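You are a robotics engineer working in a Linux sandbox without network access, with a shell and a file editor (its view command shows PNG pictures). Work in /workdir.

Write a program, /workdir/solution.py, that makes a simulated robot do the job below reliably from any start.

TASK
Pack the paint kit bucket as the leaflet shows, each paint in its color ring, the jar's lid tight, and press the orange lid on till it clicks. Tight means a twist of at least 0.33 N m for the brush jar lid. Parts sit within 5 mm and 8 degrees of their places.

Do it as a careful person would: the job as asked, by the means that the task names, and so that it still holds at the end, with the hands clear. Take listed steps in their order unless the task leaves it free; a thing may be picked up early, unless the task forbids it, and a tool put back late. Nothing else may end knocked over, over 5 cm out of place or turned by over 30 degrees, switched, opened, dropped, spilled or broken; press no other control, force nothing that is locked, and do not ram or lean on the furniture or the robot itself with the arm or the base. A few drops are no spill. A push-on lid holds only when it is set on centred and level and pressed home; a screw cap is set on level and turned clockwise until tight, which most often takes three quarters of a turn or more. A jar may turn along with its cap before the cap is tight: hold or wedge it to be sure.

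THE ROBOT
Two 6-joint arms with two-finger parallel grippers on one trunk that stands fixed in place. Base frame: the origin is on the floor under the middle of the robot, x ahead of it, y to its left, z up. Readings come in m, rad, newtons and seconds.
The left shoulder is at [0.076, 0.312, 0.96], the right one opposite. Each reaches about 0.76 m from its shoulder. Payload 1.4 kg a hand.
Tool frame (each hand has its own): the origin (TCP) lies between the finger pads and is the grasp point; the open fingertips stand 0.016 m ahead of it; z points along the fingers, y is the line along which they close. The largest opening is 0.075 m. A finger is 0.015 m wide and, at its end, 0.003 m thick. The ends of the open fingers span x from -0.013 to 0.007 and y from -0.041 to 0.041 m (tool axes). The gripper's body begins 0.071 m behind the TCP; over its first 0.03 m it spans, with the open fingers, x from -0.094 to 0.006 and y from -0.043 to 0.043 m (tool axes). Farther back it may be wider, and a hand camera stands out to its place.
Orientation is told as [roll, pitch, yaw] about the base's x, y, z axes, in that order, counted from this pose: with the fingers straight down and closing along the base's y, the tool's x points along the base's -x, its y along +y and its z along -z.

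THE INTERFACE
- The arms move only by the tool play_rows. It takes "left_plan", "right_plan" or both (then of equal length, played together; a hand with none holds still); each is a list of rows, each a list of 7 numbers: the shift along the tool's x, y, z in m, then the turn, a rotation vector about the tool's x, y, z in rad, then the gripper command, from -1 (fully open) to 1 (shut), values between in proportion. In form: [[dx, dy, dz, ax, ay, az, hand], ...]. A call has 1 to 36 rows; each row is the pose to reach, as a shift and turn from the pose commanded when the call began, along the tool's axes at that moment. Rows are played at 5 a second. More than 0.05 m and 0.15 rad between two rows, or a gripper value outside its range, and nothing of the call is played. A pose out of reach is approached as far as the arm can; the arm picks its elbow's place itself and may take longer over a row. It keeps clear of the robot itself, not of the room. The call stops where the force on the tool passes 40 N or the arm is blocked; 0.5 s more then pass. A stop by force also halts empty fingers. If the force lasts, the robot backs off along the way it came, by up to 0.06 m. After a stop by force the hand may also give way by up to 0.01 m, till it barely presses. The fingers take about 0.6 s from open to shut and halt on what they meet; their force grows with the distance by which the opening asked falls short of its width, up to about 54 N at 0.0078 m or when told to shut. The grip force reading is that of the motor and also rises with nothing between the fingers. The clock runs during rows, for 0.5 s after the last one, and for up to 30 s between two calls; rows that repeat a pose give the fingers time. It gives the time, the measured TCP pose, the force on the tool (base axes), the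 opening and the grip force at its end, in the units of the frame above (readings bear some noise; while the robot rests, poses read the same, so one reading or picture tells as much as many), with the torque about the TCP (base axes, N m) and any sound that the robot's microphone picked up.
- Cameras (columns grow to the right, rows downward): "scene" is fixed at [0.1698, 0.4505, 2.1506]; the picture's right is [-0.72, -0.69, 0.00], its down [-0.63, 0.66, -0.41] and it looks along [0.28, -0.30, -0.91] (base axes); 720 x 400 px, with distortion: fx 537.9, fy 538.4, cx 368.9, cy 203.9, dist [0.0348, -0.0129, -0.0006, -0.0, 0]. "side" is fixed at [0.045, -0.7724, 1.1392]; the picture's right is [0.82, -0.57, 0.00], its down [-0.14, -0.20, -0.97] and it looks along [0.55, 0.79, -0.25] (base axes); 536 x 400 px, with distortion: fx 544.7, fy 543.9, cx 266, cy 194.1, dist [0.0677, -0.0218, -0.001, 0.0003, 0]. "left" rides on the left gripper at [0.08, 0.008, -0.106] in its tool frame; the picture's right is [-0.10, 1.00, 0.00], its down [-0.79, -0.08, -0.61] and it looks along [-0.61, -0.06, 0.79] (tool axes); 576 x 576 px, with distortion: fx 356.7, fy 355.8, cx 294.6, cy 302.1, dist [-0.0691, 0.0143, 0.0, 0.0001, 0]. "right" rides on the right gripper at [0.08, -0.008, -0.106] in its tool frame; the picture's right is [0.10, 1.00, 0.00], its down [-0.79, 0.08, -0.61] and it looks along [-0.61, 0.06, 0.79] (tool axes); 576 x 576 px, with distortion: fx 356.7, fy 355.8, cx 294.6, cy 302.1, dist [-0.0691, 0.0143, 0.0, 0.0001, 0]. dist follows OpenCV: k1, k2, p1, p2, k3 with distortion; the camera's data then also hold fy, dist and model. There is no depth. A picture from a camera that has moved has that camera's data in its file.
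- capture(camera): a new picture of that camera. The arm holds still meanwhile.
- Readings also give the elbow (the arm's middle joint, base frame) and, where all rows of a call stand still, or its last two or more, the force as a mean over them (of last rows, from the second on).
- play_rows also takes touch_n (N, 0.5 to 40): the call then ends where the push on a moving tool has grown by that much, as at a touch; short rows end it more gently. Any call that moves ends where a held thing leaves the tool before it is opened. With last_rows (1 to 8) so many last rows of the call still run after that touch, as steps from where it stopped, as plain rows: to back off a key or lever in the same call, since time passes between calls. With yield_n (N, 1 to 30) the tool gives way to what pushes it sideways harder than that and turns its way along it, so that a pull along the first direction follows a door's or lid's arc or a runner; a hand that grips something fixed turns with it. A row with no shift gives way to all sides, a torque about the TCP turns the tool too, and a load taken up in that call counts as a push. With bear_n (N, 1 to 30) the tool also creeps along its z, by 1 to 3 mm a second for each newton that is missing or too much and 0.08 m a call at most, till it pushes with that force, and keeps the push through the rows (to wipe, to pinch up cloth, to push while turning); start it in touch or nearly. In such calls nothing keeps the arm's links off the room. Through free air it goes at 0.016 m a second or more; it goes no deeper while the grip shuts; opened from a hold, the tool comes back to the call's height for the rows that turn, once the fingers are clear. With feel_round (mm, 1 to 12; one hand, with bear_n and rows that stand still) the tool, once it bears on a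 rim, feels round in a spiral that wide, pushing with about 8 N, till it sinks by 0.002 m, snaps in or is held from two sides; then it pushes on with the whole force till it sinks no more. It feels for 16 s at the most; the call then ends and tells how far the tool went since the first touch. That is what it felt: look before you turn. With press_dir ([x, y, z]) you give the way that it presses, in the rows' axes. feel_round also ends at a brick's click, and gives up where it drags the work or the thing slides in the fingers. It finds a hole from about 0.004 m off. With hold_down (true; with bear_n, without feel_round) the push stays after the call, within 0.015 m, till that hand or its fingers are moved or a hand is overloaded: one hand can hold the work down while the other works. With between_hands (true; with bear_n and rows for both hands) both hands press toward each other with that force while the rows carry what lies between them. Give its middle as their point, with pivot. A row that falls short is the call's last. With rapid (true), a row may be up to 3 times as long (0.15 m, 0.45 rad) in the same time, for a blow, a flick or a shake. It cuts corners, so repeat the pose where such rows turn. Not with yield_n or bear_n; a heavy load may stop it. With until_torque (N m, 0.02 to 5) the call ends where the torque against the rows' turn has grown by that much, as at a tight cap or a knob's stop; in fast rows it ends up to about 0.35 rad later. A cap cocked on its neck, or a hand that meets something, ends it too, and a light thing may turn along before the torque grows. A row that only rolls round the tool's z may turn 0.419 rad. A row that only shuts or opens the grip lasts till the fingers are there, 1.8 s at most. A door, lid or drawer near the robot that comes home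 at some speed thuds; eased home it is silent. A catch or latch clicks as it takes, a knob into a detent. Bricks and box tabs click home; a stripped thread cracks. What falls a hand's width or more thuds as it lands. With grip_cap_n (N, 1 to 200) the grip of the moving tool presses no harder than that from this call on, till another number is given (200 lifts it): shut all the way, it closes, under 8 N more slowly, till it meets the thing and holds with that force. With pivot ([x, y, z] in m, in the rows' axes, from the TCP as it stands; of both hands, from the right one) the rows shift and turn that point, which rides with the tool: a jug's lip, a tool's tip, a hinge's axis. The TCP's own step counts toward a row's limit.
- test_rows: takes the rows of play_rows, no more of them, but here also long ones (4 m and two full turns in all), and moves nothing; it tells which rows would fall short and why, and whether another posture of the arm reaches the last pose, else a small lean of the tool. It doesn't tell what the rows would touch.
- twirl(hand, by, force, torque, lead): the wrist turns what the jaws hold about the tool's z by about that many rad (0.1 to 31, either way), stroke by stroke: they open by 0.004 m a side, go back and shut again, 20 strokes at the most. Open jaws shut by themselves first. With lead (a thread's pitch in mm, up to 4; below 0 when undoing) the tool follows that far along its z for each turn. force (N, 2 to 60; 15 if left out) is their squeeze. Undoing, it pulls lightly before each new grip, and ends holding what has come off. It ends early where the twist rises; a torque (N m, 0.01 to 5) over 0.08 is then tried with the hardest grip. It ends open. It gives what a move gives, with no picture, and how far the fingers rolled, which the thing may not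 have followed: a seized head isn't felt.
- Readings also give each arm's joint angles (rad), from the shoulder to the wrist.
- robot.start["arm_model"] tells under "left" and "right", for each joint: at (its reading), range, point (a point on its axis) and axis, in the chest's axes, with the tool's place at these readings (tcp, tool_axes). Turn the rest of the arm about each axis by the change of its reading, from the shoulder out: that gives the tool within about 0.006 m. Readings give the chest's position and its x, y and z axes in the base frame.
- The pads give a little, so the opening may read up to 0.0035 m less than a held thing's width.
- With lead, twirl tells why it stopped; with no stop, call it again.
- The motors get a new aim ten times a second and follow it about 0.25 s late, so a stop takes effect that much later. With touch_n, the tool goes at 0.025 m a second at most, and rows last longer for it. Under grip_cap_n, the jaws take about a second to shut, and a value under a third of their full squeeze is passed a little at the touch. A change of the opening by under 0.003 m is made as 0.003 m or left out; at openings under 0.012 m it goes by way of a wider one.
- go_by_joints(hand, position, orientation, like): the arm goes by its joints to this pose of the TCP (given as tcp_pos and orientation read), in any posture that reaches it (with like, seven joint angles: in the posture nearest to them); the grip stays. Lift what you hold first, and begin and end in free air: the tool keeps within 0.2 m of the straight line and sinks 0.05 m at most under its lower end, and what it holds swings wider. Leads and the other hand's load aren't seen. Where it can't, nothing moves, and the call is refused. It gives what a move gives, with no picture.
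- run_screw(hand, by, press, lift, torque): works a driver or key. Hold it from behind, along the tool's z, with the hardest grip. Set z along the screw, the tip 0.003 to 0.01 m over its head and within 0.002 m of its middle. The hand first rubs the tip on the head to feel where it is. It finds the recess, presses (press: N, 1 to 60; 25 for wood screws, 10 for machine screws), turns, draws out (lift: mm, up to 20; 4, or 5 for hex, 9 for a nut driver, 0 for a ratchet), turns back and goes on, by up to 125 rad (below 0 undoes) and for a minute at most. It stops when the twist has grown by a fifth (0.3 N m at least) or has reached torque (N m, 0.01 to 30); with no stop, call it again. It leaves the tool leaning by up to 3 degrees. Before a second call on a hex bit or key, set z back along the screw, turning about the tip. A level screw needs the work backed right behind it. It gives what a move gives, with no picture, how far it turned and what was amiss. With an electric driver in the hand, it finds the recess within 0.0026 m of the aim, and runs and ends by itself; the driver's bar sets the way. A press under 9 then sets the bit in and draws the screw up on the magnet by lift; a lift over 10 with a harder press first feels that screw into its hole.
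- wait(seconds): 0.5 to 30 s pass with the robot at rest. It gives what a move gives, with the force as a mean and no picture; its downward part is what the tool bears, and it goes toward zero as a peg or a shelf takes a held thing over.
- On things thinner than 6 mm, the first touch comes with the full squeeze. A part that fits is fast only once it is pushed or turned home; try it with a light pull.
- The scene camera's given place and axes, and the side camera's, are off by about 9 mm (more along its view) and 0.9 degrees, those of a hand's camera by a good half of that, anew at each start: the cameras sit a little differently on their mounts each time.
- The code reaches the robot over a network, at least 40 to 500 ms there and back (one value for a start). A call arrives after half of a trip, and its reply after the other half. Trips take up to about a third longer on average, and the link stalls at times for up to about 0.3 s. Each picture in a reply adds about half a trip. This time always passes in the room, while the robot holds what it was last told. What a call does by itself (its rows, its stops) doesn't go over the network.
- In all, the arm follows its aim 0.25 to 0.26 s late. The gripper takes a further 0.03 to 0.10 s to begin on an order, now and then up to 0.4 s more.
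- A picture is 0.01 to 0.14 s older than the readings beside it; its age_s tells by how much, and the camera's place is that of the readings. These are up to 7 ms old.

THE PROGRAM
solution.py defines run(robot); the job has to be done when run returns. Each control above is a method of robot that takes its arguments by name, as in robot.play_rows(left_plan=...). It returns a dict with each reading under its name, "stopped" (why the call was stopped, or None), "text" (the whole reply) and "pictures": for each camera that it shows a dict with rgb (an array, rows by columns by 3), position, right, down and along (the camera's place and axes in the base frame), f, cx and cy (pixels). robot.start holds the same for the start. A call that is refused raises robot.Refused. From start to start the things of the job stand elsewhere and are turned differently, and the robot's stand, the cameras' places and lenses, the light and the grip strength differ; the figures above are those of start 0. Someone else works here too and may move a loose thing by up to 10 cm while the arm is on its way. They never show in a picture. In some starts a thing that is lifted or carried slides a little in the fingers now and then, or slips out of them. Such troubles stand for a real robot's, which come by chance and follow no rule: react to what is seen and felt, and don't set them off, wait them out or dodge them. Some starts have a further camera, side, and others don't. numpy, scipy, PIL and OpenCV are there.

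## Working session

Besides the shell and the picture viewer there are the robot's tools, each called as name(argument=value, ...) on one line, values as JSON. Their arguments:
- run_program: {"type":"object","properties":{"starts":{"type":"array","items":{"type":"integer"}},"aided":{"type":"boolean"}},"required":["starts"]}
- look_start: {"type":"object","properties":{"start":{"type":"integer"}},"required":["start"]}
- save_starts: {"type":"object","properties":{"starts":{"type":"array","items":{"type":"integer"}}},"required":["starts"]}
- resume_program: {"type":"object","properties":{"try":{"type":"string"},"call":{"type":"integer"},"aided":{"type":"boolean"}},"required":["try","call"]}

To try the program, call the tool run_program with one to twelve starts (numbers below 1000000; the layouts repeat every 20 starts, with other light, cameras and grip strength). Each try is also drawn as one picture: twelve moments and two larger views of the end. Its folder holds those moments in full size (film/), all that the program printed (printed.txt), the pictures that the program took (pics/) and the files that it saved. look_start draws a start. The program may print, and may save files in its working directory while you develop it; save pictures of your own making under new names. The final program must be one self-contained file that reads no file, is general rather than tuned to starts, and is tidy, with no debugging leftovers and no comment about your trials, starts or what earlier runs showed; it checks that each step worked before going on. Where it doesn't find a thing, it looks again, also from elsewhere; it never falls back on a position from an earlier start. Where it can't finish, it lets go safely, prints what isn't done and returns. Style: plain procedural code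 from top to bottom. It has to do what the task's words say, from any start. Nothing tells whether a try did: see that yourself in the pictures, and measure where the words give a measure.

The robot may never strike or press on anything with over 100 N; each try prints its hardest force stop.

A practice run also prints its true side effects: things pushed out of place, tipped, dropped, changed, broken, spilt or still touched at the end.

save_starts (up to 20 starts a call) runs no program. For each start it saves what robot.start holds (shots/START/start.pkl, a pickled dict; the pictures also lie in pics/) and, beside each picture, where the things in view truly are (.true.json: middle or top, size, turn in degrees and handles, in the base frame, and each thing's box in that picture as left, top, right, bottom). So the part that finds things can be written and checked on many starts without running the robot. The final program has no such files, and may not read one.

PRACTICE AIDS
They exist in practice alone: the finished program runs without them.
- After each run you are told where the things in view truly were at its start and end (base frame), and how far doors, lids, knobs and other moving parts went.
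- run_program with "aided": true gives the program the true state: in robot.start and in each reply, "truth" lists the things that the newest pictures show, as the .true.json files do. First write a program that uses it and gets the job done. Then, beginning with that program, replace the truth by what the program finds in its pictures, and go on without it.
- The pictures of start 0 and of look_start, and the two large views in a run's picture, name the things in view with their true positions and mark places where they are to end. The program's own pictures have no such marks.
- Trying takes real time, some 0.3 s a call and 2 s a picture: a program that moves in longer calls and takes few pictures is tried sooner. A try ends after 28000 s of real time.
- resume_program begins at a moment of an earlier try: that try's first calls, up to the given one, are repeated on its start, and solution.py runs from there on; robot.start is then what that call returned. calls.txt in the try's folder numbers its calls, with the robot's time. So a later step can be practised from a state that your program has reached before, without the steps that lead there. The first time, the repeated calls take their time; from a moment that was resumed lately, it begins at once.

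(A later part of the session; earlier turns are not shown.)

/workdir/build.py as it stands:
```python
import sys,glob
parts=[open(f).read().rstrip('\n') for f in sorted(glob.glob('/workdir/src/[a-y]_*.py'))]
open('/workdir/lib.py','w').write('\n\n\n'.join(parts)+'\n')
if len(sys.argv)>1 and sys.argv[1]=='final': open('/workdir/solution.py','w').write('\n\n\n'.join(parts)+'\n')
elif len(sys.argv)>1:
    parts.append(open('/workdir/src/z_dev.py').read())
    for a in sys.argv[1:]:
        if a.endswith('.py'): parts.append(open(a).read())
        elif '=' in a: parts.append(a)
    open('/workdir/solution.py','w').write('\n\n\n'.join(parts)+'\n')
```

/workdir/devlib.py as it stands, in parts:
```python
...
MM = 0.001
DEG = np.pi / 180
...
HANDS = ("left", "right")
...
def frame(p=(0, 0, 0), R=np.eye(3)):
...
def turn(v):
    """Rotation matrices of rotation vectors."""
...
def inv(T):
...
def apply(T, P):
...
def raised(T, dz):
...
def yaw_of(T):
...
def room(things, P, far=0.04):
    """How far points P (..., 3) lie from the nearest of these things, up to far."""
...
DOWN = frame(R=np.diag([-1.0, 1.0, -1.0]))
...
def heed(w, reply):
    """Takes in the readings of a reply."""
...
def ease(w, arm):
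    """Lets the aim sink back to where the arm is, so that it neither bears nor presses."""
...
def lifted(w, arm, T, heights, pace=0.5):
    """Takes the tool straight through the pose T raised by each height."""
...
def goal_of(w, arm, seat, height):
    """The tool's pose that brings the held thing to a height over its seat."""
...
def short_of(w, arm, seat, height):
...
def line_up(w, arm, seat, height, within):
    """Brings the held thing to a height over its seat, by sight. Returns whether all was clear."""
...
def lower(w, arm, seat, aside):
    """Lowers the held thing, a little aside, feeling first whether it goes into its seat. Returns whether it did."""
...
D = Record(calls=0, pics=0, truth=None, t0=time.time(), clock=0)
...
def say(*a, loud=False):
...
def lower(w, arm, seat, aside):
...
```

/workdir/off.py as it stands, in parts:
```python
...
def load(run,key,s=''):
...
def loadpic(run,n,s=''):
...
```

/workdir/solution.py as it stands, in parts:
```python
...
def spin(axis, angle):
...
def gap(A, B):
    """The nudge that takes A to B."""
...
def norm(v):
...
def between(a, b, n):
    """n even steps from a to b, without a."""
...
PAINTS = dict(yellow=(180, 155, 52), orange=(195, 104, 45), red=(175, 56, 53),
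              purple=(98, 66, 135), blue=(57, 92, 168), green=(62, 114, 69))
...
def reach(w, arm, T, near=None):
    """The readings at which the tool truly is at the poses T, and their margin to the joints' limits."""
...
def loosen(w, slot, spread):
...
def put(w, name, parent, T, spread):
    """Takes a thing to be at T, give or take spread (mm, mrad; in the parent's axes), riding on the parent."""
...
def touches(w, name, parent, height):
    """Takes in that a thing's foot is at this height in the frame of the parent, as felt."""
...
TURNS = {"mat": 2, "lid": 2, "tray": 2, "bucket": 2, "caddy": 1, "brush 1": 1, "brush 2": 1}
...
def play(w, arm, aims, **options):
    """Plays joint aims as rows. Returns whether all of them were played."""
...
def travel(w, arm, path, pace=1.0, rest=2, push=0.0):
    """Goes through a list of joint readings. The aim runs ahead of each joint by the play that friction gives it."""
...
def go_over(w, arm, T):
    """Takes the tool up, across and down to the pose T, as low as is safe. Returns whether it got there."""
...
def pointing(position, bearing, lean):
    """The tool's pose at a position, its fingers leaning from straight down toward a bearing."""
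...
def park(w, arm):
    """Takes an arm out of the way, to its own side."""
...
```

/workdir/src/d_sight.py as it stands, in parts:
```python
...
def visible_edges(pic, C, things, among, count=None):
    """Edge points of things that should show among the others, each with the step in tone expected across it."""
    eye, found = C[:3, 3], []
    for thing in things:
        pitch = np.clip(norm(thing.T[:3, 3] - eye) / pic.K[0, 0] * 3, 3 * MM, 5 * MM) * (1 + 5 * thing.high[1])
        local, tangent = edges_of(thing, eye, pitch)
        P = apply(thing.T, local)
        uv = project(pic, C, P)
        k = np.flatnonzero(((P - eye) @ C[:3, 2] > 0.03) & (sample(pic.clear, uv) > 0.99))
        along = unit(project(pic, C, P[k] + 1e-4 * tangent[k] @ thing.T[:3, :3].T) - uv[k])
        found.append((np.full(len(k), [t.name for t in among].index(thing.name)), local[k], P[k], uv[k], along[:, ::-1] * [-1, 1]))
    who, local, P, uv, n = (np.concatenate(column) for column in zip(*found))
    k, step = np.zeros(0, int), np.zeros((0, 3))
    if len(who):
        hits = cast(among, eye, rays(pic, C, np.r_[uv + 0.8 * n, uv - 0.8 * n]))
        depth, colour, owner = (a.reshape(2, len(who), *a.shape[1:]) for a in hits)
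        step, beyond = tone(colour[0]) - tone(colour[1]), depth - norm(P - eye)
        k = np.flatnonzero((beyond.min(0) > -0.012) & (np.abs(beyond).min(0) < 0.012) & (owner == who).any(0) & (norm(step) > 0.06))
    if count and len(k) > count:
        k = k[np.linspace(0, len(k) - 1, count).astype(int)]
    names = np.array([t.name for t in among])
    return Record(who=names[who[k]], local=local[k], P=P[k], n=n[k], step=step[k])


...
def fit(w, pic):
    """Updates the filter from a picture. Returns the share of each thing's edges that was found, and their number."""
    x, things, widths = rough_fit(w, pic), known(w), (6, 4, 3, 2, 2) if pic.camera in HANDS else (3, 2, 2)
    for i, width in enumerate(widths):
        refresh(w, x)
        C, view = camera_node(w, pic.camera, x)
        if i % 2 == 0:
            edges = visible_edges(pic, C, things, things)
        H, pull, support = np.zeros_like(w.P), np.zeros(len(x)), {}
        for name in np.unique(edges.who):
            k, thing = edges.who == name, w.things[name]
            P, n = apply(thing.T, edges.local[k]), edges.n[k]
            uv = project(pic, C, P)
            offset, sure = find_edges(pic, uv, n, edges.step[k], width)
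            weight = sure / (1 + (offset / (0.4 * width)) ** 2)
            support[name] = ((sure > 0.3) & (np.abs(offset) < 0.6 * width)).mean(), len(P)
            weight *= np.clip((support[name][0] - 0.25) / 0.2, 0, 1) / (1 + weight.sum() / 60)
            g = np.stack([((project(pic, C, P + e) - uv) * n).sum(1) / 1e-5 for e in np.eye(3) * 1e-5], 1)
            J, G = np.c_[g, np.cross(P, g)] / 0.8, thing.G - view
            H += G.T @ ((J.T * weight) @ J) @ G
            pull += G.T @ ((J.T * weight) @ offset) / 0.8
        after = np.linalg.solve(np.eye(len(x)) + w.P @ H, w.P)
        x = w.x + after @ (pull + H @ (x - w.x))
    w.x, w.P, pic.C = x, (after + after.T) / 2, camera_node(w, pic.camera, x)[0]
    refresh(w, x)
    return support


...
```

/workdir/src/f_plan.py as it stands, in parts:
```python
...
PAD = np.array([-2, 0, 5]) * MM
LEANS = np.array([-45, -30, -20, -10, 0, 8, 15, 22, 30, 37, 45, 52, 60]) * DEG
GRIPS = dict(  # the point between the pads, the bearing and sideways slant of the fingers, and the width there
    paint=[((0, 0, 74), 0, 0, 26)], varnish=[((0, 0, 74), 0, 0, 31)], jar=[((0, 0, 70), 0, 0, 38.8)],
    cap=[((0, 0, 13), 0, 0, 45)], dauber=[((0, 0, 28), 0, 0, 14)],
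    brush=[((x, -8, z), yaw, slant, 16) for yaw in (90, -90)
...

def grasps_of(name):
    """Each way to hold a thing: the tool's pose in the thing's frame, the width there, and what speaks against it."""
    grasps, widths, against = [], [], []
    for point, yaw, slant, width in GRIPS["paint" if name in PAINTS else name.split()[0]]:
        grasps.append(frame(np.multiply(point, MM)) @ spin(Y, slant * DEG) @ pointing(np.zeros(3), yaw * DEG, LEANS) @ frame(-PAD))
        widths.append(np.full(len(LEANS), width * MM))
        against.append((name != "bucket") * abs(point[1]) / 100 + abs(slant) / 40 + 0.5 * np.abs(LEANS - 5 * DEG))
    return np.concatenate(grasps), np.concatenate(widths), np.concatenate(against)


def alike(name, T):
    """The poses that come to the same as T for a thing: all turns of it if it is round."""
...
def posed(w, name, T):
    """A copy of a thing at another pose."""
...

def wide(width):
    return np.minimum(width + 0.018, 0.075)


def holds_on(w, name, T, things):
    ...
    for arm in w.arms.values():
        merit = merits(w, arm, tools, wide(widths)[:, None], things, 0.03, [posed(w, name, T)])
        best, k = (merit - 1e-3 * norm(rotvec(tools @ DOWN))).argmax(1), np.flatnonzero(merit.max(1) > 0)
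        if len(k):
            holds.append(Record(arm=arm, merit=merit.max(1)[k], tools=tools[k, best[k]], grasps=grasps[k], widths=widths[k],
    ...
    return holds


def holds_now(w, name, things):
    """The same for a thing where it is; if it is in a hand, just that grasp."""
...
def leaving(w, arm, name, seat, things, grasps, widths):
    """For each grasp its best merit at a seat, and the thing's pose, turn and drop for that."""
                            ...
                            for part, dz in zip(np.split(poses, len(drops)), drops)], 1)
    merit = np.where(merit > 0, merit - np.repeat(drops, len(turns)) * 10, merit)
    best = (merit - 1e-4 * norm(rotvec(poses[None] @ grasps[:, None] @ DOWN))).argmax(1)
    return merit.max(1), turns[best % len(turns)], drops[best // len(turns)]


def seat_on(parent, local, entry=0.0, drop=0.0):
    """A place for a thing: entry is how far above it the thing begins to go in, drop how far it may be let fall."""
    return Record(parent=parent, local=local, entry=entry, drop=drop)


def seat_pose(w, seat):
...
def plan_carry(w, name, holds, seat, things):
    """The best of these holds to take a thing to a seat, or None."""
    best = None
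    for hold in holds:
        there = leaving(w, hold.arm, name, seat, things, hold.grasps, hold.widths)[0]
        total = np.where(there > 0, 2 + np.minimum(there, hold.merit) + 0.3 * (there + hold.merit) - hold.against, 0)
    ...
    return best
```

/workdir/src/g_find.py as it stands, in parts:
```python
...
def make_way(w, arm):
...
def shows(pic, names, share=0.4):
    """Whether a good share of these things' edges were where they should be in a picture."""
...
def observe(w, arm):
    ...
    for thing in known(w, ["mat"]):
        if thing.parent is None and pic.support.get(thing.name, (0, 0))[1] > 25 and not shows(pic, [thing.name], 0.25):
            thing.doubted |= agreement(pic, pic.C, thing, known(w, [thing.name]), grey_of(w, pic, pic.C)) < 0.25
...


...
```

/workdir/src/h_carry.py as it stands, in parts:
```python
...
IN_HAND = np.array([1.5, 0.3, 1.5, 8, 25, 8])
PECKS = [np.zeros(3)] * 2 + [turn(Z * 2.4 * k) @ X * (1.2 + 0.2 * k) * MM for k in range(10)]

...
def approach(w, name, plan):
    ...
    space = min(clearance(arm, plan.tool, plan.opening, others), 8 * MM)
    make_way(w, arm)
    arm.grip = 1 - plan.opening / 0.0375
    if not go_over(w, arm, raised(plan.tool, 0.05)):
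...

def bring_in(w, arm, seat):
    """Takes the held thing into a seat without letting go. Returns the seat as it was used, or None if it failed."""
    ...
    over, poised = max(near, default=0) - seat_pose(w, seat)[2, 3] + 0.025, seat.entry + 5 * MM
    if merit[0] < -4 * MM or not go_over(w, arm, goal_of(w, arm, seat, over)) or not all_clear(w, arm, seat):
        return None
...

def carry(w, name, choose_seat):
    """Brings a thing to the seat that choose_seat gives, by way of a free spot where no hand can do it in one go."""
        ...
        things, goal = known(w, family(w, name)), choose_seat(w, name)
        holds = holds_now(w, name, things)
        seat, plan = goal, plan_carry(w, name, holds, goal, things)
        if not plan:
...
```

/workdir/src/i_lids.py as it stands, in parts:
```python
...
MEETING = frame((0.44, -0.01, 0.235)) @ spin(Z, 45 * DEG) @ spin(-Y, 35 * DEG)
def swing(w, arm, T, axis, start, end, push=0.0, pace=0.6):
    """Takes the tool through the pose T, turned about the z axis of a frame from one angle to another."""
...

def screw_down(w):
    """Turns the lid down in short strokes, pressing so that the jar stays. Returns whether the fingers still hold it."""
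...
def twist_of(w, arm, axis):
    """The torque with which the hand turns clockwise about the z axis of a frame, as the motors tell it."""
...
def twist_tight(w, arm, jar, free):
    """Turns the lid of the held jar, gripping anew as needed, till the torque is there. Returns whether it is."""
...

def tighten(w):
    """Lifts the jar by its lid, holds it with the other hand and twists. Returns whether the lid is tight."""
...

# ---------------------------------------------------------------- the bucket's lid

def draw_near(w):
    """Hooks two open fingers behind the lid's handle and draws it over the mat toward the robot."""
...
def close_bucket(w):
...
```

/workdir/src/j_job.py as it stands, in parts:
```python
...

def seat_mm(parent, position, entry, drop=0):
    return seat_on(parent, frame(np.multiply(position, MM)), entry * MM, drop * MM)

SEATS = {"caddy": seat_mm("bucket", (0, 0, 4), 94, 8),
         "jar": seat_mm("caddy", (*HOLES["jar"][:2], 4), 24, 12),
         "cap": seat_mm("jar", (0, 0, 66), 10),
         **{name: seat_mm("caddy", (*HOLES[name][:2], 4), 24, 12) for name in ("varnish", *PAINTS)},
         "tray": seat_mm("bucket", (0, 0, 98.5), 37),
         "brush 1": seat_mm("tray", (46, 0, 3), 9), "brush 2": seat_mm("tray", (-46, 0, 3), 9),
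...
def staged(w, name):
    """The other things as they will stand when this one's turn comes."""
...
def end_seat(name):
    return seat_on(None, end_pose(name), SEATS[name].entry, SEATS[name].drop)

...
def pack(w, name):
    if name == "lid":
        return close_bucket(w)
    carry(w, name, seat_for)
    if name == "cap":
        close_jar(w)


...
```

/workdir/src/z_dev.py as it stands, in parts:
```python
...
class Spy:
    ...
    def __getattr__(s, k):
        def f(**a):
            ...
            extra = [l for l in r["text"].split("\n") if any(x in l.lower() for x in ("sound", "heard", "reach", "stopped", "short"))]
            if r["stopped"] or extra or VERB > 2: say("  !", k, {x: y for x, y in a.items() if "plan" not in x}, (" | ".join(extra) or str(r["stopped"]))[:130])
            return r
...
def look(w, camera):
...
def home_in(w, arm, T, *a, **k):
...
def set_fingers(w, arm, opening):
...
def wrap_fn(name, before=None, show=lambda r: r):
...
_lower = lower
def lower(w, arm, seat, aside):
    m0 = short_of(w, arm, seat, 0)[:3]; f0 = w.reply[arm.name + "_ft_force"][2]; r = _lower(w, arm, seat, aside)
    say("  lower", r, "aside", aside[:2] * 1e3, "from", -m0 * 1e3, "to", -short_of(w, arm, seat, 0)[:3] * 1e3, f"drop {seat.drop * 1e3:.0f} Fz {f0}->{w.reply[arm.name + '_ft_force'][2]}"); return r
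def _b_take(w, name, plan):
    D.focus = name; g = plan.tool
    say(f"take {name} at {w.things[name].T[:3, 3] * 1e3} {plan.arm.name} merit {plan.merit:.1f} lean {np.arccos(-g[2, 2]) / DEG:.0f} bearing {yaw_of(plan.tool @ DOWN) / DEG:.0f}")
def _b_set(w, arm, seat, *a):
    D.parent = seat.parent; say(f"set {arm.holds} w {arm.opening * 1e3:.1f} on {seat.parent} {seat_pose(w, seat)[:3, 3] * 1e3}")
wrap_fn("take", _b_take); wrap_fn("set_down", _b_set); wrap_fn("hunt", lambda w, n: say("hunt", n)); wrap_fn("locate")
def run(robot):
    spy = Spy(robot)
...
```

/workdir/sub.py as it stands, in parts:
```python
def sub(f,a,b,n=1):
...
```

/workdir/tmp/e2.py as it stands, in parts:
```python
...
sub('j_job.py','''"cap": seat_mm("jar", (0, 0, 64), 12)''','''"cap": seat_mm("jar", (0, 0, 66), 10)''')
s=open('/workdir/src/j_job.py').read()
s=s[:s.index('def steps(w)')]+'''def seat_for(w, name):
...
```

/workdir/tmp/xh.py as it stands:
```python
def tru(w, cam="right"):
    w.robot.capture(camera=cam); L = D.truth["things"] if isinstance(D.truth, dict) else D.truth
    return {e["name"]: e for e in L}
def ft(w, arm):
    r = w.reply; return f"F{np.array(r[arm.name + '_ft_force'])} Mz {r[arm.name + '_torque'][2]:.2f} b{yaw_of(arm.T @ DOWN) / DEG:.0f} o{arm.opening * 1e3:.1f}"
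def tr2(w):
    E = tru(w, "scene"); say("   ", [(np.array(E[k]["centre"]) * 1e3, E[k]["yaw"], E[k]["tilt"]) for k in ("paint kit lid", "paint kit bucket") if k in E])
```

View /workdir/tmp/a.png

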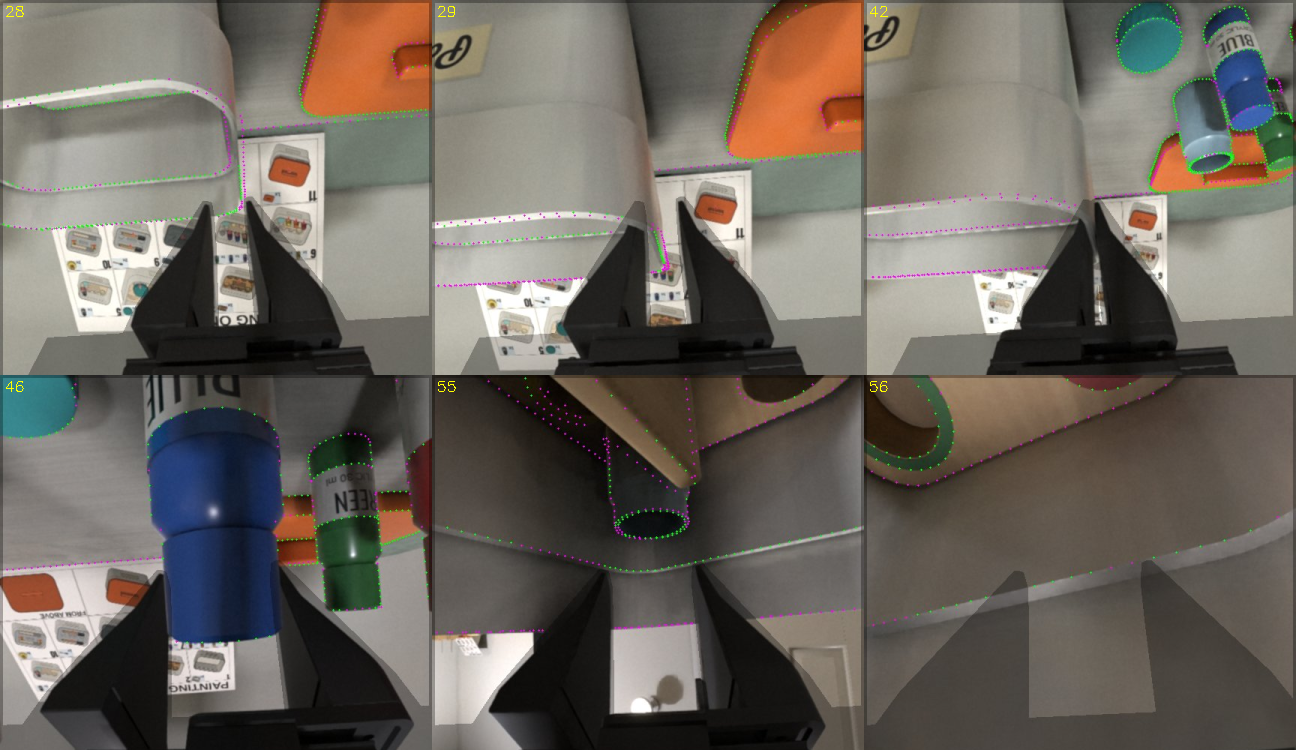

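```bash
cd /workdir && cat sub.py && cat > tmp/e1.py <<'E'
import sys; sys.path.insert(0,'/workdir')
from sub import sub
sub('src/f_plan.py','''abs(slant) / 40 + 0.5 * np.abs(LEANS - 5 * DEG))''','''abs(slant) / 40 + AWKWARD)''')
sub('src/f_plan.py','''GRIPS = dict(''','''AWKWARD = 0.5 * np.abs(LEANS - 5 * DEG) + 2 * np.maximum(np.abs(LEANS) - 30 * DEG, 0)
GRIPS = dict(''')
sub('src/f_plan.py','''def wide(width):''','''def sighted(arm, merit, T, spot, things):
    """The merits of tool poses T, lessened where other things hide a spot from the hand's camera."""
    eyes = apply(T[merit > 0], [arm.given_mount[:3, 3]])
    lines = eyes + (spot - eyes) * np.linspace(0, 0.88, 24)[:, None]
    merit[merit > 0] *= np.where(room(things, lines, 0.005).min(1) > 0, 1, 0.4)
    return merit


def wide(width):''')
sub('src/f_plan.py','''[posed(w, name, T)])
''','''[posed(w, name, T)])
        merit = sighted(arm, merit, tools, apply(T, w.things[name].high * [0, 0, 0.7]), things)
''')
sub('src/f_plan.py','''    merit = np.where(merit > 0, merit - np.repeat(drops, len(turns)) * 10, merit)
''','''    poised = raised(seat_pose(w, seat), seat.entry + 5 * MM)
    merit = sighted(arm, merit, (poised @ np.tile(turns, (len(drops), 1, 1)))[None] @ grasps[:, None], poised[:3, 3], things)
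    merit = np.where(merit > 0, merit * (1 - 6 * np.repeat(drops, len(turns))), merit)
''')
sub('src/f_plan.py','''def seat_on(parent, local, entry=0.0, drop=0.0):''','''def seat_on(parent, local, entry=0.0, drop=0.0, hands=HANDS):''')
sub('src/f_plan.py','''entry=entry, drop=drop)''','''entry=entry, drop=drop, hands=hands)''')
sub('src/f_plan.py','''    for hold in holds:
        there''','''    for hold in (hold for hold in holds if hold.arm.name in seat.hands):
        there''')
sub('src/j_job.py','''def seat_mm(parent, position, entry, drop=0):
    return seat_on(parent, frame(np.multiply(position, MM)), entry * MM, drop * MM)''','''def seat_mm(parent, position, entry, drop=0, hands=HANDS):
    return seat_on(parent, frame(np.multiply(position, MM)), entry * MM, drop * MM, hands)''')
sub('src/j_job.py','''(0, 0, 66), 10),''','''(0, 0, 66), 10, hands=["right"]),''')
sub('src/j_job.py','''SEATS[name].entry, SEATS[name].drop)''','''SEATS[name].entry, SEATS[name].drop, SEATS[name].hands)''')
sub('src/h_carry.py','''    if merit[0] < -4 * MM or''','''    make_way(w, arm)
    if merit[0] < -4 * MM or''')
sub('src/d_sight.py','''    k, step = np.zeros(0, int), np.zeros((0, 3))
''','''    k, step, owner = np.zeros(0, int), np.zeros((0, 3)), np.zeros((2, 0))
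''')
sub('src/d_sight.py','''n=n[k], step=step[k])''','''n=n[k], step=step[k], backed=owner.min(0)[k] >= 0)''')
sub('src/d_sight.py','''            support[name] = ((sure > 0.3) & (np.abs(offset) < 0.6 * width)).mean(), len(P)
''','''            found = (sure > 0.3) & (np.abs(offset) < 0.6 * width)
            count = np.where(found | edges.backed[k], 1, 0.2).sum()
            support[name] = found.sum() / count, round(count)
''')
sub('src/g_find.py','''        if thing.parent is None and pic''','''        if shows(pic, [thing.name], 0.55):
            thing.doubted = False
        elif thing.parent is None and pic''')
E
python tmp/e1.py && cat > tmp/q3.py <<'E'
import sys; sys.path.insert(0,'/workdir')
from off import *
for s,n in (('4',28),('4',29),('4',33),('4',37),('4',42),('1',48),('1',76),('1',77),('1',55),('2',55)):
    w,pic=loadpic(24,n,s); S=fit(w,pic); print(s,n,{k:(round(v[0],2),v[1]) for k,v in S.items()})
E
python tmp/q3.py; cat > tmp/q4.py <<'E'
import sys; sys.path.insert(0,'/workdir')
from off import *
def desc(w,name,plan,seat,things):
    if not plan: return None
    g=(inv(w.things[name].T)@plan.tool)[None]
    m,t,d=leaving(w,plan.arm,name,seat,things,g,np.array([plan.width])); T=seat_pose(w,seat)@t[0]@g[0]
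    return f"{plan.arm.name[0]} lean {np.arccos(-plan.tool[2,2])/DEG:.0f} pick {yaw_of(plan.tool@DOWN)/DEG:.0f} put {yaw_of(T@DOWN)/DEG:.0f} there {m[0]:.1f} drop {d[0]*1e3:.0f} total {plan.merit:.1f}"
for s in '12':
    w=load(24,13,s)
    for name in list(SEATS)[:-1]:
        then=staged(w,name); seat=end_seat(name); t0=time.time()
        print(s,name,desc(w,name,plan_carry(w,name,holds_now(w,name,then),seat,then),seat,then), round(time.time()-t0,1))
E
python tmp/q4.py
```

```text
def sub(f,a,b,n=1):
    f='/workdir/src/'+f if '/' not in f else f
    s=open(f).read(); assert s.count(a)>=1,(f,a); open(f,'w').write(s.replace(a,b) if n==0 else s.replace(a,b,n))
4 28 {np.str_('bucket'): (np.float64(0.7), 212), np.str_('lid'): (np.float64(0.69), 95), np.str_('mat'): (np.float64(0.82), 15)}
4 29 {np.str_('bucket'): (np.float64(0.41), 121), np.str_('lid'): (np.float64(0.63), 116), np.str_('mat'): (np.float64(0.6), 10)}
4 33 {np.str_('bucket'): (np.float64(0.44), 123), np.str_('lid'): (np.float64(0.63), 104), np.str_('mat'): (np.float64(0.84), 15)}
4 37 {np.str_('bucket'): (np.float64(0.45), 119), np.str_('lid'): (np.float64(0.63), 112), np.str_('mat'): (np.float64(0.77), 13)}
4 42 {np.str_('blue'): (np.float64(0.81), 99), np.str_('bucket'): (np.float64(0.44), 77), np.str_('cap'): (np.float64(0.87), 68), np.str_('green'): (np.float64(0.78), 55), np.str_('jar'): (np.float64(0.88), 126), np.str_('lid'): (np.float64(0.66), 131), np.str_('mat'): (np.float64(0.5), 6), np.str_('red'): (np.float64(1.0), 6)}
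1 48 {np.str_('blue'): (np.float64(0.39), 46), np.str_('green'): (np.float64(0.72), 88), np.str_('jar'): (np.float64(0.39), 75), np.str_('lid'): (np.float64(0.68), 44), np.str_('mat'): (np.float64(0.0), 5), np.str_('red'): (np.float64(0.44), 9), np.str_('varnish'): (np.float64(0.78), 9)}
1 76 {np.str_('blue'): (np.float64(0.66), 64), np.str_('brush 1'): (np.float64(0.71), 7), np.str_('brush 2'): (np.float64(1.0), 14), np.str_('bucket'): (np.float64(0.09), 22), np.str_('cap'): (np.float64(0.74), 73), np.str_('dauber 1'): (np.float64(0.64), 31), np.str_('lid'): (np.float64(0.9), 42), np.str_('mat'): (np.float64(0.86), 34)}
1 77 {np.str_('blue'): (np.float64(0.6), 45), np.str_('brush 1'): (np.float64(0.77), 8), np.str_('brush 2'): (np.float64(1.0), 9), np.str_('bucket'): (np.float64(0.05), 19), np.str_('cap'): (np.float64(0.66), 73), np.str_('dauber 1'): (np.float64(0.88), 20), np.str_('lid'): (np.float64(0.56), 2), np.str_('mat'): (np.float64(0.79), 33)}
1 55 {np.str_('bucket'): (np.float64(1.0), 26), np.str_('caddy'): (np.float64(0.26), 98), np.str_('jar'): (np.float64(0.57), 70)}
2 55 {np.str_('bucket'): (np.float64(0.61), 62), np.str_('caddy'): (np.float64(0.14), 100), np.str_('jar'): (np.float64(0.55), 88)}
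1 caddy r lean 15 pick 89 put 90 there 2.3 drop 0 total 5.6 0.1
1 jar l lean 30 pick 5 put -105 there 1.8 drop 0 total 4.8 0.4
1 cap None 0.2
1 varnish l lean 30 pick 2 put -45 there 1.9 drop 6 total 5.0 0.3
1 yellow l lean 22 pick 4 put -105 there 1.9 drop 12 total 5.0 0.4
1 orange l lean 30 pick -1 put -105 there 2.0 drop 0 total 5.1 0.3
1 red l lean 0 pick 2 put -45 there 0.7 drop 12 total 3.5 0.6
1 purple l lean 30 pick 2 put -45 there 2.0 drop 12 total 5.0 0.4
1 blue l lean 30 pick 1 put -75 there 2.0 drop 0 total 5.1 0.5
1 green l lean 10 pick 92 put -135 there 2.0 drop 12 total 5.2 0.5
1 tray r lean 37 pick -1 put 0 there 2.3 drop 0 total 5.2 0.0
1 brush 1 r lean 22 pick -0 put 90 there 1.1 drop 0 total 3.8 0.1
1 brush 2 r lean 0 pick 91 put 90 there 1.3 drop 0 total 4.2 0.1
1 dauber 1 r lean 22 pick 0 put -0 there 2.2 drop 0 total 5.4 0.2
1 dauber 2 r lean 8 pick -120 put 0 there 2.3 drop 0 total 5.6 0.2
2 caddy r lean 15 pick 90 put 90 there 2.3 drop 0 total 5.4 0.2
2 jar l lean 30 pick 4 put -105 there 1.8 drop 0 total 4.8 0.7
2 cap None 0.2
2 varnish l lean 30 pick 1 put -45 there 1.9 drop 6 total 5.0 0.4
2 yellow l lean 22 pick 3 put -105 there 1.9 drop 6 total 5.1 0.6
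2 orange l lean nan pick -76 put 30 there 2.0 drop 6 total 5.2 0.6
2 red l lean 0 pick 2 put -45 there 1.7 drop 12 total 4.9 0.8
2 purple l lean 30 pick 2 put -45 there 2.0 drop 12 total 5.0 0.5
2 blue l lean 22 pick -1 put -75 there 1.9 drop 6 total 5.1 0.7
2 green l lean 10 pick 90 put -135 there 2.0 drop 12 total 5.2 0.6
2 tray r lean 37 pick -0 put -0 there 2.3 drop 0 total 5.2 0.1
2 brush 1 r lean 22 pick -0 put 90 there 1.1 drop 0 total 3.8 0.1
2 brush 2 r lean 0 pick 90 put 90 there 1.3 drop 0 total 4.2 0.1
2 dauber 1 l lean 30 pick 60 put -150 there 2.2 drop 0 total 5.2 0.4
2 dauber 2 r lean 10 pick 90 put 135 there 2.3 drop 0 total 5.5 0.2/workdir/tmp/q4.py:7: RuntimeWarning: invalid value encountered in arccos
  return f"{plan.arm.name[0]} lean {np.arccos(-plan.tool[2,2])/DEG:.0f} pick {yaw_of(plan.tool@DOWN)/DEG:.0f} put {yaw_of(T@DOWN)/DEG:.0f} there {m[0]:.1f} drop {d[0]*1e3:.0f} total {plan.merit:.1f}"
```

```bash
cd /workdir && cat > tmp/x1.py <<'E'
def rel(w):
    E = tru(w, "right"); c, j = E.get("brush jar lid"), E.get("brush jar")
    if not c or not j: return str(list(E))
    return f"cap-jar {(np.array(c['centre']) - j['centre']) * 1e3} tilt {c['tilt']}/{j['tilt']} jar {np.array(j['centre']) * 1e3}"
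def peck(w, arm, seat):
    for k, (r, a) in enumerate([(3, 0), (3, 90), (3, 180), (3, 270), (1.5, 45), (4, 135), (0, 0), (2, 225)]):
        aside = turn(Z * a * DEG) @ X * r * MM
        ok = lower(w, arm, seat, aside); say(rel(w))
        if not ok:
            ease(w, arm); t0 = D.clock
            rep = w.robot.play_rows(right_plan=[[0, 0, 0, 0, 0, 0, 1.0]] * 3, bear_n=8, feel_round=6, press_dir=(-arm.T[2, :3]).tolist())
            heed(w, rep); say("FEEL", round(D.clock - t0, 1), rep["stopped"], rep["text"][:420] if k < 2 else rep["text"][:200], -short_of(w, arm, seat, 0) * 1e3, ft(w, arm)); say(rel(w))
            arm.aim = arm.q
        ease(w, arm)
        lifted(w, arm, goal_of(w, arm, seat, 0), [0.008, 0.02]); line_up(w, arm, seat, 0.015, 1.2 * MM)
    raise RuntimeError("done")
E
python build.py dev VERB=1 "RESUME=('015_start0',16)" tmp/xh.py tmp/x1.py
```

```text
(no output)
```

resume_program(try="015_start0", call=353, aided=true)

```text
start 0: the program ran to its end; ended at 755 s after 83 calls; force stops 0; side effects: kit jar lid is still touched; picture: runs/025_start0/film.png
truly, at the start (base frame, m): paint caddy middle [0.505, -0.29, 0.791], turned -90.0 degrees; travel paint middle [0.455, 0.253, 0.79], turned -16.0 degrees; travel paint middle [0.525, 0.385, 0.79], turned 95.0 degrees; travel paint middle [0.455, 0.385, 0.79], turned -90.0 degrees; travel paint middle [0.525, 0.253, 0.79], turned 169.0 degrees; travel paint middle [0.455, 0.187, 0.79], turned 21.0 degrees; travel paint middle [0.455, 0.319, 0.79], turned -53.0 degrees; varnish bottle middle [0.525, 0.319, 0.79], turned -10.0 degrees; brush jar middle [0.525, 0.187, 0.787], turned -90.0 degrees; brush tray middle [0.68, -0.295, 0.766], turned -90.0 degrees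; short foam brush middle [0.445, -0.01, 0.757], turned -90.0 degrees; sponge dauber middle [0.45, -0.14, 0.764], turned -90.0 degrees; short foam brush middle [0.5, -0.01, 0.757], turned -90.0 degrees; sponge dauber middle [0.515, -0.14, 0.764], turned -90.0 degrees; brush jar lid middle [0.455, 0.13, 0.757], turned -90.0 degrees; paint kit lid middle [0.665, 0.285, 0.768], turned -90.0 degrees
truly, at the end (base frame, m): paint caddy middle [0.454, -0.024, 0.795], turned -91.0 degrees; travel paint middle [0.455, 0.253, 0.79], turned -16.0 degrees; travel paint middle [0.525, 0.385, 0.79], turned 95.0 degrees; travel paint middle [0.455, 0.385, 0.79], turned -90.0 degrees; travel paint middle [0.525, 0.253, 0.79], turned 169.0 degrees; travel paint middle [0.455, 0.187, 0.79], turned 21.0 degrees; travel paint middle [0.455, 0.319, 0.79], turned -53.0 degrees; varnish bottle middle [0.525, 0.319, 0.79], turned -10.0 degrees; brush jar middle [0.415, -0.092, 0.811], turned -108.0 degrees; brush tray middle [0.68, -0.295, 0.766], turned -90.0 degrees; short foam brush middle [0.574, -0.252, 0.757], turned -89.0 degrees; sponge dauber middle [0.412, -0.395, 0.764], turned -90.0 degrees; short foam brush middle [0.452, -0.43, 0.757], turned -178.0 degrees; sponge dauber middle [0.458, -0.395, 0.764], turned -40.0 degrees; brush jar lid middle [0.414, -0.092, 0.848], turned 162.0 degrees; paint kit lid middle [0.665, 0.285, 0.768], turned -90.0 degrees
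[436 755s] File "solution.py", line 1431, in set_down
    thing, seat = w.things[arm.holds], bring_in(w, arm, seat)
                                       ~~~~~~~~^^^^^^^^^^^^^^
  File "solution.py", line 1422, in bring_in
    if line_up(w, arm, seat, poised, 1.2 * MM if seat.entry else 3.5 * MM) and peck(w, arm, seat):
                                                                               ~~~~^^^^^^^^^^^^^^
  File "solution.py", line 1836, in peck
    raise RuntimeError("done")
RuntimeError: done

[436 755s] END real 125
```

```bash
cd /workdir && ./lg 25 | grep -v look | cut -c1-560 | head -50
```

```text
[353] == STEP 16 pack cap real 0
[353] take cap at [564.9 -426.8 -0.1] right merit 4.9 lean 10 bearing 90
[367] shut 43.9
[367] take -> True
[367] set cap w 43.9 on jar [415.1 -90.9 73.9]
[377] lower False aside [3. 0.] from [0.3 0. 14.2] to [-0.7 -1. 7.4] drop 0 Fz -0.6->9.0
[378] cap-jar [0. 0. 45.] tilt 1/4 jar [414. -92. 796.]
[380] ! play_rows {'bear_n': 8, 'feel_round': 6, 'press_dir': [-0.16535653423498808, 0.004383807686390979, 0.9862241118609719]} stopped in row 3 (right hand): it sank and bears again, or is held from two sides; the commanded pose is now the measured one
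[380] FEEL 6.5 stopped in row 3 (right hand): it sank and bears again, or is held from two sides; the commanded pose is now the measured one time_s: 692.4
left_tcp_pos: [0.2653, 0.4838, 1.0172]
left_orientation: [-0.014, 0.012, 0.546]
left_ft_force: [0.2, 0.8, 0.9]
left_mean force: [1.76, 1.26, 0.7]
left_torque: [-0.01, -0.02, -0.01]
left_opening: 0.0452
left_finger_force: 0.1
left_joint angles: [-0.71, 0.202, 0.0, 1.456, 1.497, 1.559, -0.164]
left_elbow: [0.115, 0.348, 1.2191]
right_tcp_pos: [0.4094, -0.0832, 0.838]
right_orientation: [0.005, 0.085, 0.71 [-1.1 -1.7 -0.7 -9.9 12.5 4.1] F[0.5 0.5 4. ] Mz 0.00 b43 o43.9
[381] cap-jar [-1. 0. 37.] tilt 1/1 jar [416. -92. 795.]
[385] lower True aside [0. 3.] from [0.8 0.1 12.7] to [-0.4 1. 1.4] drop 0 Fz -2.5->1.6
[386] cap-jar [-1. 0. 37.] tilt 1/1 jar [416. -90. 797.]
[390] lower True aside [-3. 0.] from [-0.3 0.5 12.4] to [-2.2 -0.5 -0.7] drop 0 Fz -1.5->2.6
[391] cap-jar [-1. 0. 37.] tilt 1/1 jar [414. -92. 795.]
[395] lower True aside [-0. -3.] from [0.6 0.9 16.1] to [-1. -0.6 -0.8] drop 0 Fz -1.0->2.8
[396] cap-jar [0. 0. 37.] tilt 1/1 jar [414. -92. 795.]
[403] lower True aside [1.1 1.1] from [-0.1 0.4 14.3] to [0.2 0.6 -1.2] drop 0 Fz -0.7->2.4
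[404] cap-jar [-1. 0. 37.] tilt 1/1 jar [416. -91. 795.]
[408] lower True aside [-2.8 2.8] from [0.1 0.4 12.3] to [-0.5 1.8 0.7] drop 0 Fz -1.9->0.4
[409] cap-jar [-1. 0. 37.] tilt 1/1 jar [415. -90. 797.]
[420] lower True aside [0. 0.] from [-0.8 -0.6 15.4] to [-0.9 -0.6 -1.1] drop 0 Fz 2.2->3.0
[421] cap-jar [0. 0. 37.] tilt 1/1 jar [414. -93. 795.]
[429] lower True aside [-1.4 -1.4] from [-0.4 -0.3 14.6] to [-1.4 -0.5 0.7] drop 0 Fz 0.0->0.7
[430] cap-jar [-1. -1. 36.] tilt 1/1 jar [414. -92. 797.]
[436] File "solution.py", line 1431, in set_down
 thing, seat = w.things[arm.holds], bring_in(w, arm, seat)
 ~~~~~~~~^^^^^^^^^^^^^^
 File "solution.py", line 1422, in bring_in
 if line_up(w, arm, seat, poised, 1.2 * MM if seat.entry else 3.5 * MM) and peck(w, arm, seat):
 ~~~~^^^^^^^^^^^^^^
 File "solution.py", line 1836, in peck
 raise RuntimeError("done")
RuntimeError: done

[436] END real 125
```

```bash
cd /workdir
cat > tmp/e2.py <<'E'
import sys,re; sys.path.insert(0,'/workdir')
from sub import sub
s=open('src/h_carry.py').read()
a=s.index('def lower('); b=s.index('def bring_in(')
s=s[:a]+'''def height_over(w, arm, seat):
    return -short_of(w, arm, seat, 0)[2]


def feel_in(w, arm):
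    """Bears down lightly with the held thing and feels round for the opening."""
    ease(w, arm)
    play(w, arm, [arm.aim] * 3, bear_n=8, feel_round=6, press_dir=(-arm.T[2, :3]).tolist())
    ease(w, arm)


def lower(w, arm, seat, aside):
    """Lowers the held thing, a little aside, feeling first whether it goes into its seat. Returns whether it did."""
    probe = max(seat.entry - 0.014, seat.drop - 2 * MM)
    lifted(w, arm, frame(aside) @ goal_of(w, arm, seat, 0), [seat.entry + 5 * MM, probe], 0.3)
    if seat.entry and height_over(w, arm, seat) > (seat.entry + probe) / 2:
        feel_in(w, arm)
        if height_over(w, arm, seat) > seat.entry - 5 * MM:
            return False
    for _ in range(2):
        left = height_over(w, arm, seat) - seat.drop
        if left > 1.5 * MM:
            lifted(w, arm, arm.T, -between(0, min(left + MM, 0.06), 1 + int(left / 0.02)), 0.3)
    return height_over(w, arm, seat) < seat.drop + 0.012


def peck(w, arm, seat):
    """Tries the held thing on its seat until it goes in, learning from each touch. Returns whether it did."""
    for aside in PECKS:
        if not line_up(w, arm, seat, seat.entry + 5 * MM, 1.2 * MM if seat.entry else 3.5 * MM):
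            break
        if lower(w, arm, seat, aside):
            return True
        ease(w, arm)
        if abs(height_over(w, arm, seat) - seat.entry) < 5 * MM:
            touches(w, arm.holds, seat.parent, seat.local[2, 3] + seat.entry)
        lifted(w, arm, arm.T, [seat.entry + 5 * MM - height_over(w, arm, seat)])
    return False


'''+s[b:]
s=s.replace('''    if line_up(w, arm, seat, poised, 1.2 * MM if seat.entry else 3.5 * MM) and peck(w, arm, seat):''','''    if peck(w, arm, seat):''')
s=s.replace('''PECKS = [np.zeros(3)] * 2 + [turn(Z * 2.4 * k) @ X * (1.2 + 0.2 * k) * MM for k in range(10)]''','''PECKS = np.array([(0, 0, 0), (0, 0, 0), (3, 0, 0), (-3, 0, 0), (0, 3, 0), (0, -3, 0)]) * MM''')
open('src/h_carry.py','w').write(s)
sub('src/f_plan.py','''cap=[((0, 0, 13), 0, 0, 45)], dauber''','''cap=[((0, 0, 13), 0, 0, 45)], closed=[((0, 0, 76), 0, 0, 45)], dauber''')
sub('src/f_plan.py','''def grasps_of(name):''','''def grasps_of(w, name):''')
sub('src/f_plan.py','''    for point, yaw, slant, width in GRIPS["paint" if name in PAINTS else name.split()[0]]:''','''    kind = "paint" if name in PAINTS else "closed" if name == w.things["cap"].parent else name.split()[0]
    for point, yaw, slant, width in GRIPS[kind]:''')
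sub('src/f_plan.py','''grasps_of(name)
''','''grasps_of(w, name)
''')
s=open('src/i_lids.py').read()
a=s.index('def tighten('); b=s.index('# ---------------------------------------------------------------- the bucket')
s=s[:a]+'''def lift_jar(w):
    """Lifts the gripped lid. Returns whether the jar came along."""
    arm, jar = w.arms["right"], w.things["jar"]
    put(w, "jar", arm.name, jar.T, IN_HAND)
    arm.holds = "jar"
    lifted(w, arm, arm.T, between(0, 0.15, 6))
    if shows(look(w, arm.name), ["jar"]):
        return True
    put(w, "cap", arm.name, w.things["cap"].T, IN_HAND)
    put(w, "jar", "caddy", seat_pose(w, SEATS["jar"]), IN_HAND)
    arm.holds = "cap"
    return False


def tighten(w):
    """Brings the jar, held by its lid, to the other hand, which holds it for the last twist. Returns whether the lid is tight."""
    right, left, jar = w.arms["right"], w.arms["left"], w.things["jar"]
    grasp = inv(jar.T) @ right.T
    turned = spin(Z, 15 * DEG + yaw_of(grasp @ DOWN))
    travel(w, right, reach(w, right, MEETING @ inv(turned) @ grasp, right.q)[0], 0.6)
    hold = turned @ pointing([0, 0, 0.024], -110 * DEG, 100 * DEG) @ frame(-PAD)
    left.grip = -1.0
    tight = False
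    if go_over(w, left, jar.T @ hold @ frame(-0.08 * Z)) and shows(look(w, "left"), ["jar"]):
        hold = jar.T @ hold
        home_in(w, left, hold @ frame(-0.06 * Z), within=2 * MM)
        travel(w, left, reach(w, left, hold @ frame(np.outer([-0.03, 0], Z)), left.q)[0], 0.5)
        swing(w, right, right.T, jar.T, 0, -5 * DEG, pace=0.3)
        free = twist_of(w, right, jar.T)
        set_fingers(w, left, 0)
        tight = abs(left.opening - 0.041) < 0.004 and twist_tight(w, right, jar, free)
        ease(w, right)
        set_fingers(w, left, 0.075)
        travel(w, left, reach(w, left, hold @ frame(np.outer([-0.03, -0.09], Z)), left.q)[0], 0.7)
    park(w, left)
    loosen(w, jar.slot, IN_HAND * MM)
    return tight


def close_jar(w):
    for _ in range(4):
        carry(w, "cap", seat_for)
        tight = screw_down(w) and lift_jar(w) and tighten(w)
        carry(w, "jar", seat_for)
        if tight:
            return
    raise RuntimeError("the jar's lid is not tight")


'''+s[b:]
open('src/i_lids.py','w').write(s)
sub('src/j_job.py','''        return close_bucket(w)
    carry(w, name, seat_for)
    if name == "cap":
        close_jar(w)''','''        close_bucket(w)
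    elif name == "cap":
        close_jar(w)
    else:
        carry(w, name, seat_for)''')
sub('src/h_carry.py','''def carry(w, name, choose_seat):''','''def seated(w, name, seat):
    """Whether a thing is known to sit in a seat."""
    thing = w.things[name]
    off = gap(alike(name, seat_pose(w, seat)), thing.T) * [1, 1, 1, 1, 1, name in TURNS]
    return thing.parent == seat.parent and not thing.doubted and norm(off[0, :3]) < 4.5 * MM and norm(off[:, 3:]).min() < 6.5 * DEG


def carry(w, name, choose_seat):''')
sub('src/h_carry.py','''        holds = holds_now(w, name, things)
        seat, plan = goal''','''        if seated(w, name, goal):
            return
        holds = holds_now(w, name, things)
        seat, plan = goal''')
sub('src/z_dev.py','''def _b_take(''','''_feel_in = feel_in
def feel_in(w, arm):
    p = arm.T[:3, 3].copy(); _feel_in(w, arm); say("  feel moved", (arm.T[:3, 3] - p) * 1e3)
def _b_take(''')
sub('src/z_dev.py','''np.arccos(-g[2, 2]) / DEG''','''np.arccos(min(1, -g[2, 2])) / DEG''')
sub('src/z_dev.py','''wrap_fn("locate")''','''wrap_fn("locate")
for _n in ("screw_down", "lift_jar", "tighten", "draw_near"): wrap_fn(_n)''')
sub('sm','''    elif t.startswith('!'): o+='{'+t[2:70]+'} \'''','''    elif t.startswith('feel'): o+='f'
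    elif t.startswith(('screw_down','lift_jar','tighten','draw_near')): o+=t.replace(' -> ',':').replace(':True','').replace(':None','')+' '
    elif t.startswith('!') and 'feel_round' not in t: o+='{'+t[2:90]+'} \'''')
E
python tmp/e2.py; sed -i 's/(" | ".join(extra) or str(r\["stopped"\]))\[:130\]/(" | ".join(extra) or str(r["stopped"]))[:170]/; s/if "plan" not in x}/if "plan" not in x and x != "press_dir"}/' src/z_dev.py; python build.py dev VERB=1 "RESUME=('015_start0',16)" tmp/xh.py; python -c "import ast;ast.parse(open('solution.py').read())"
```

```text
Traceback (most recent call last):
  File "/workdir/tmp/e2.py", line 137, in <module>
    sub('sm','''    elif t.startswith('!'): o+='{'+t[2:70]+'} \'''','''    elif t.startswith('feel'): o+='f'
    ~~~^^^^^^^^^^^^^^^^^^^^^^^^^^^^^^^^^^^^^^^^^^^^^^^^^^^^^^^^^^^^^^^^^^^^^^^^^^^^^^^^^^^^^^^^^^^^^^^^^^^^^
        elif t.startswith(('screw_down','lift_jar','tighten','draw_near')): o+=t.replace(' -> ',':').replace(':True','').replace(':None','')+' '
        ^^^^^^^^^^^^^^^^^^^^^^^^^^^^^^^^^^^^^^^^^^^^^^^^^^^^^^^^^^^^^^^^^^^^^^^^^^^^^^^^^^^^^^^^^^^^^^^^^^^^^^^^^^^^^^^^^^^^^^^^^^^^^^^^^^^^^^^^
        elif t.startswith('!') and 'feel_round' not in t: o+='{'+t[2:90]+'} \'''')
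        ^^^^^^^^^^^^^^^^^^^^^^^^^^^^^^^^^^^^^^^^^^^^^^^^^^^^^^^^^^^^^^^^^^^^^^^^^^
  File "/workdir/sub.py", line 3, in sub
    s=open(f).read(); assert s.count(a)>=1,(f,a); open(f,'w').write(s.replace(a,b) if n==0 else s.replace(a,b,n))
      ~~~~^^^
FileNotFoundError: [Errno 2] No such file or directory: '/workdir/src/sm'
```

resume_program(try="015_start0", call=353, aided=true)

```text
start 0: the program ran to its end; ended at 947 s after 159 calls; force stops 0; side effects: kit jar is still touched; kit jar lid is still touched; picture: runs/026_start0/film.png
truly, at the start (base frame, m): paint caddy middle [0.505, -0.29, 0.791], turned -90.0 degrees; travel paint middle [0.455, 0.253, 0.79], turned -16.0 degrees; travel paint middle [0.525, 0.385, 0.79], turned 95.0 degrees; travel paint middle [0.455, 0.385, 0.79], turned -90.0 degrees; travel paint middle [0.525, 0.253, 0.79], turned 169.0 degrees; travel paint middle [0.455, 0.187, 0.79], turned 21.0 degrees; travel paint middle [0.455, 0.319, 0.79], turned -53.0 degrees; varnish bottle middle [0.525, 0.319, 0.79], turned -10.0 degrees; brush jar middle [0.525, 0.187, 0.787], turned -90.0 degrees; brush tray middle [0.68, -0.295, 0.766], turned -90.0 degrees; short foam brush middle [0.445, -0.01, 0.757], turned -90.0 degrees; sponge dauber middle [0.45, -0.14, 0.764], turned -90.0 degrees; short foam brush middle [0.5, -0.01, 0.757], turned -90.0 degrees; sponge dauber middle [0.515, -0.14, 0.764], turned -90.0 degrees; brush jar lid middle [0.455, 0.13, 0.757], turned -90.0 degrees; paint kit lid middle [0.665, 0.285, 0.768], turned -90.0 degrees
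truly, at the end (base frame, m): paint caddy middle [0.42, -0.035, 0.795], turned -66.0 degrees; travel paint middle [0.455, 0.253, 0.79], turned -16.0 degrees; travel paint middle [0.525, 0.385, 0.79], turned 95.0 degrees; travel paint middle [0.455, 0.385, 0.79], turned -90.0 degrees; travel paint middle [0.525, 0.253, 0.79], turned 169.0 degrees; travel paint middle [0.455, 0.187, 0.79], turned 21.0 degrees; travel paint middle [0.455, 0.319, 0.79], turned -53.0 degrees; varnish bottle middle [0.525, 0.319, 0.79], turned -10.0 degrees; brush jar middle [0.405, -0.12, 0.947], turned -97.0 degrees; brush tray middle [0.68, -0.295, 0.766], turned -90.0 degrees; short foam brush middle [0.574, -0.252, 0.757], turned -89.0 degrees; short foam brush middle [0.452, -0.43, 0.757], turned -178.0 degrees; sponge dauber middle [0.458, -0.395, 0.764], turned -40.0 degrees; brush jar lid middle [0.403, -0.123, 0.982], turned 84.0 degrees; paint kit lid middle [0.665, 0.285, 0.768], turned -90.0 degrees; paint kit bucket middle [0.42, -0.035, 0.816], turned -68.0 degrees
[512 947s] real {time.time() - D.t0:.0f}"); action(w, name)
                                                                                    ~~~~~~^^^^^^^^^
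  File "solution.py", line 1716, in pack
    close_jar(w)
    ~~~~~~~~~^^^
  File "solution.py", line 1610, in close_jar
    carry(w, "cap", seat_for)
    ~~~~~^^^^^^^^^^^^^^^^^^^^
  File "solution.py", line 1511, in carry
    raise RuntimeError(f"the {name} could not be brought to its place")
RuntimeError: the cap could not be brought to its place

[512 947s] END real 313
```

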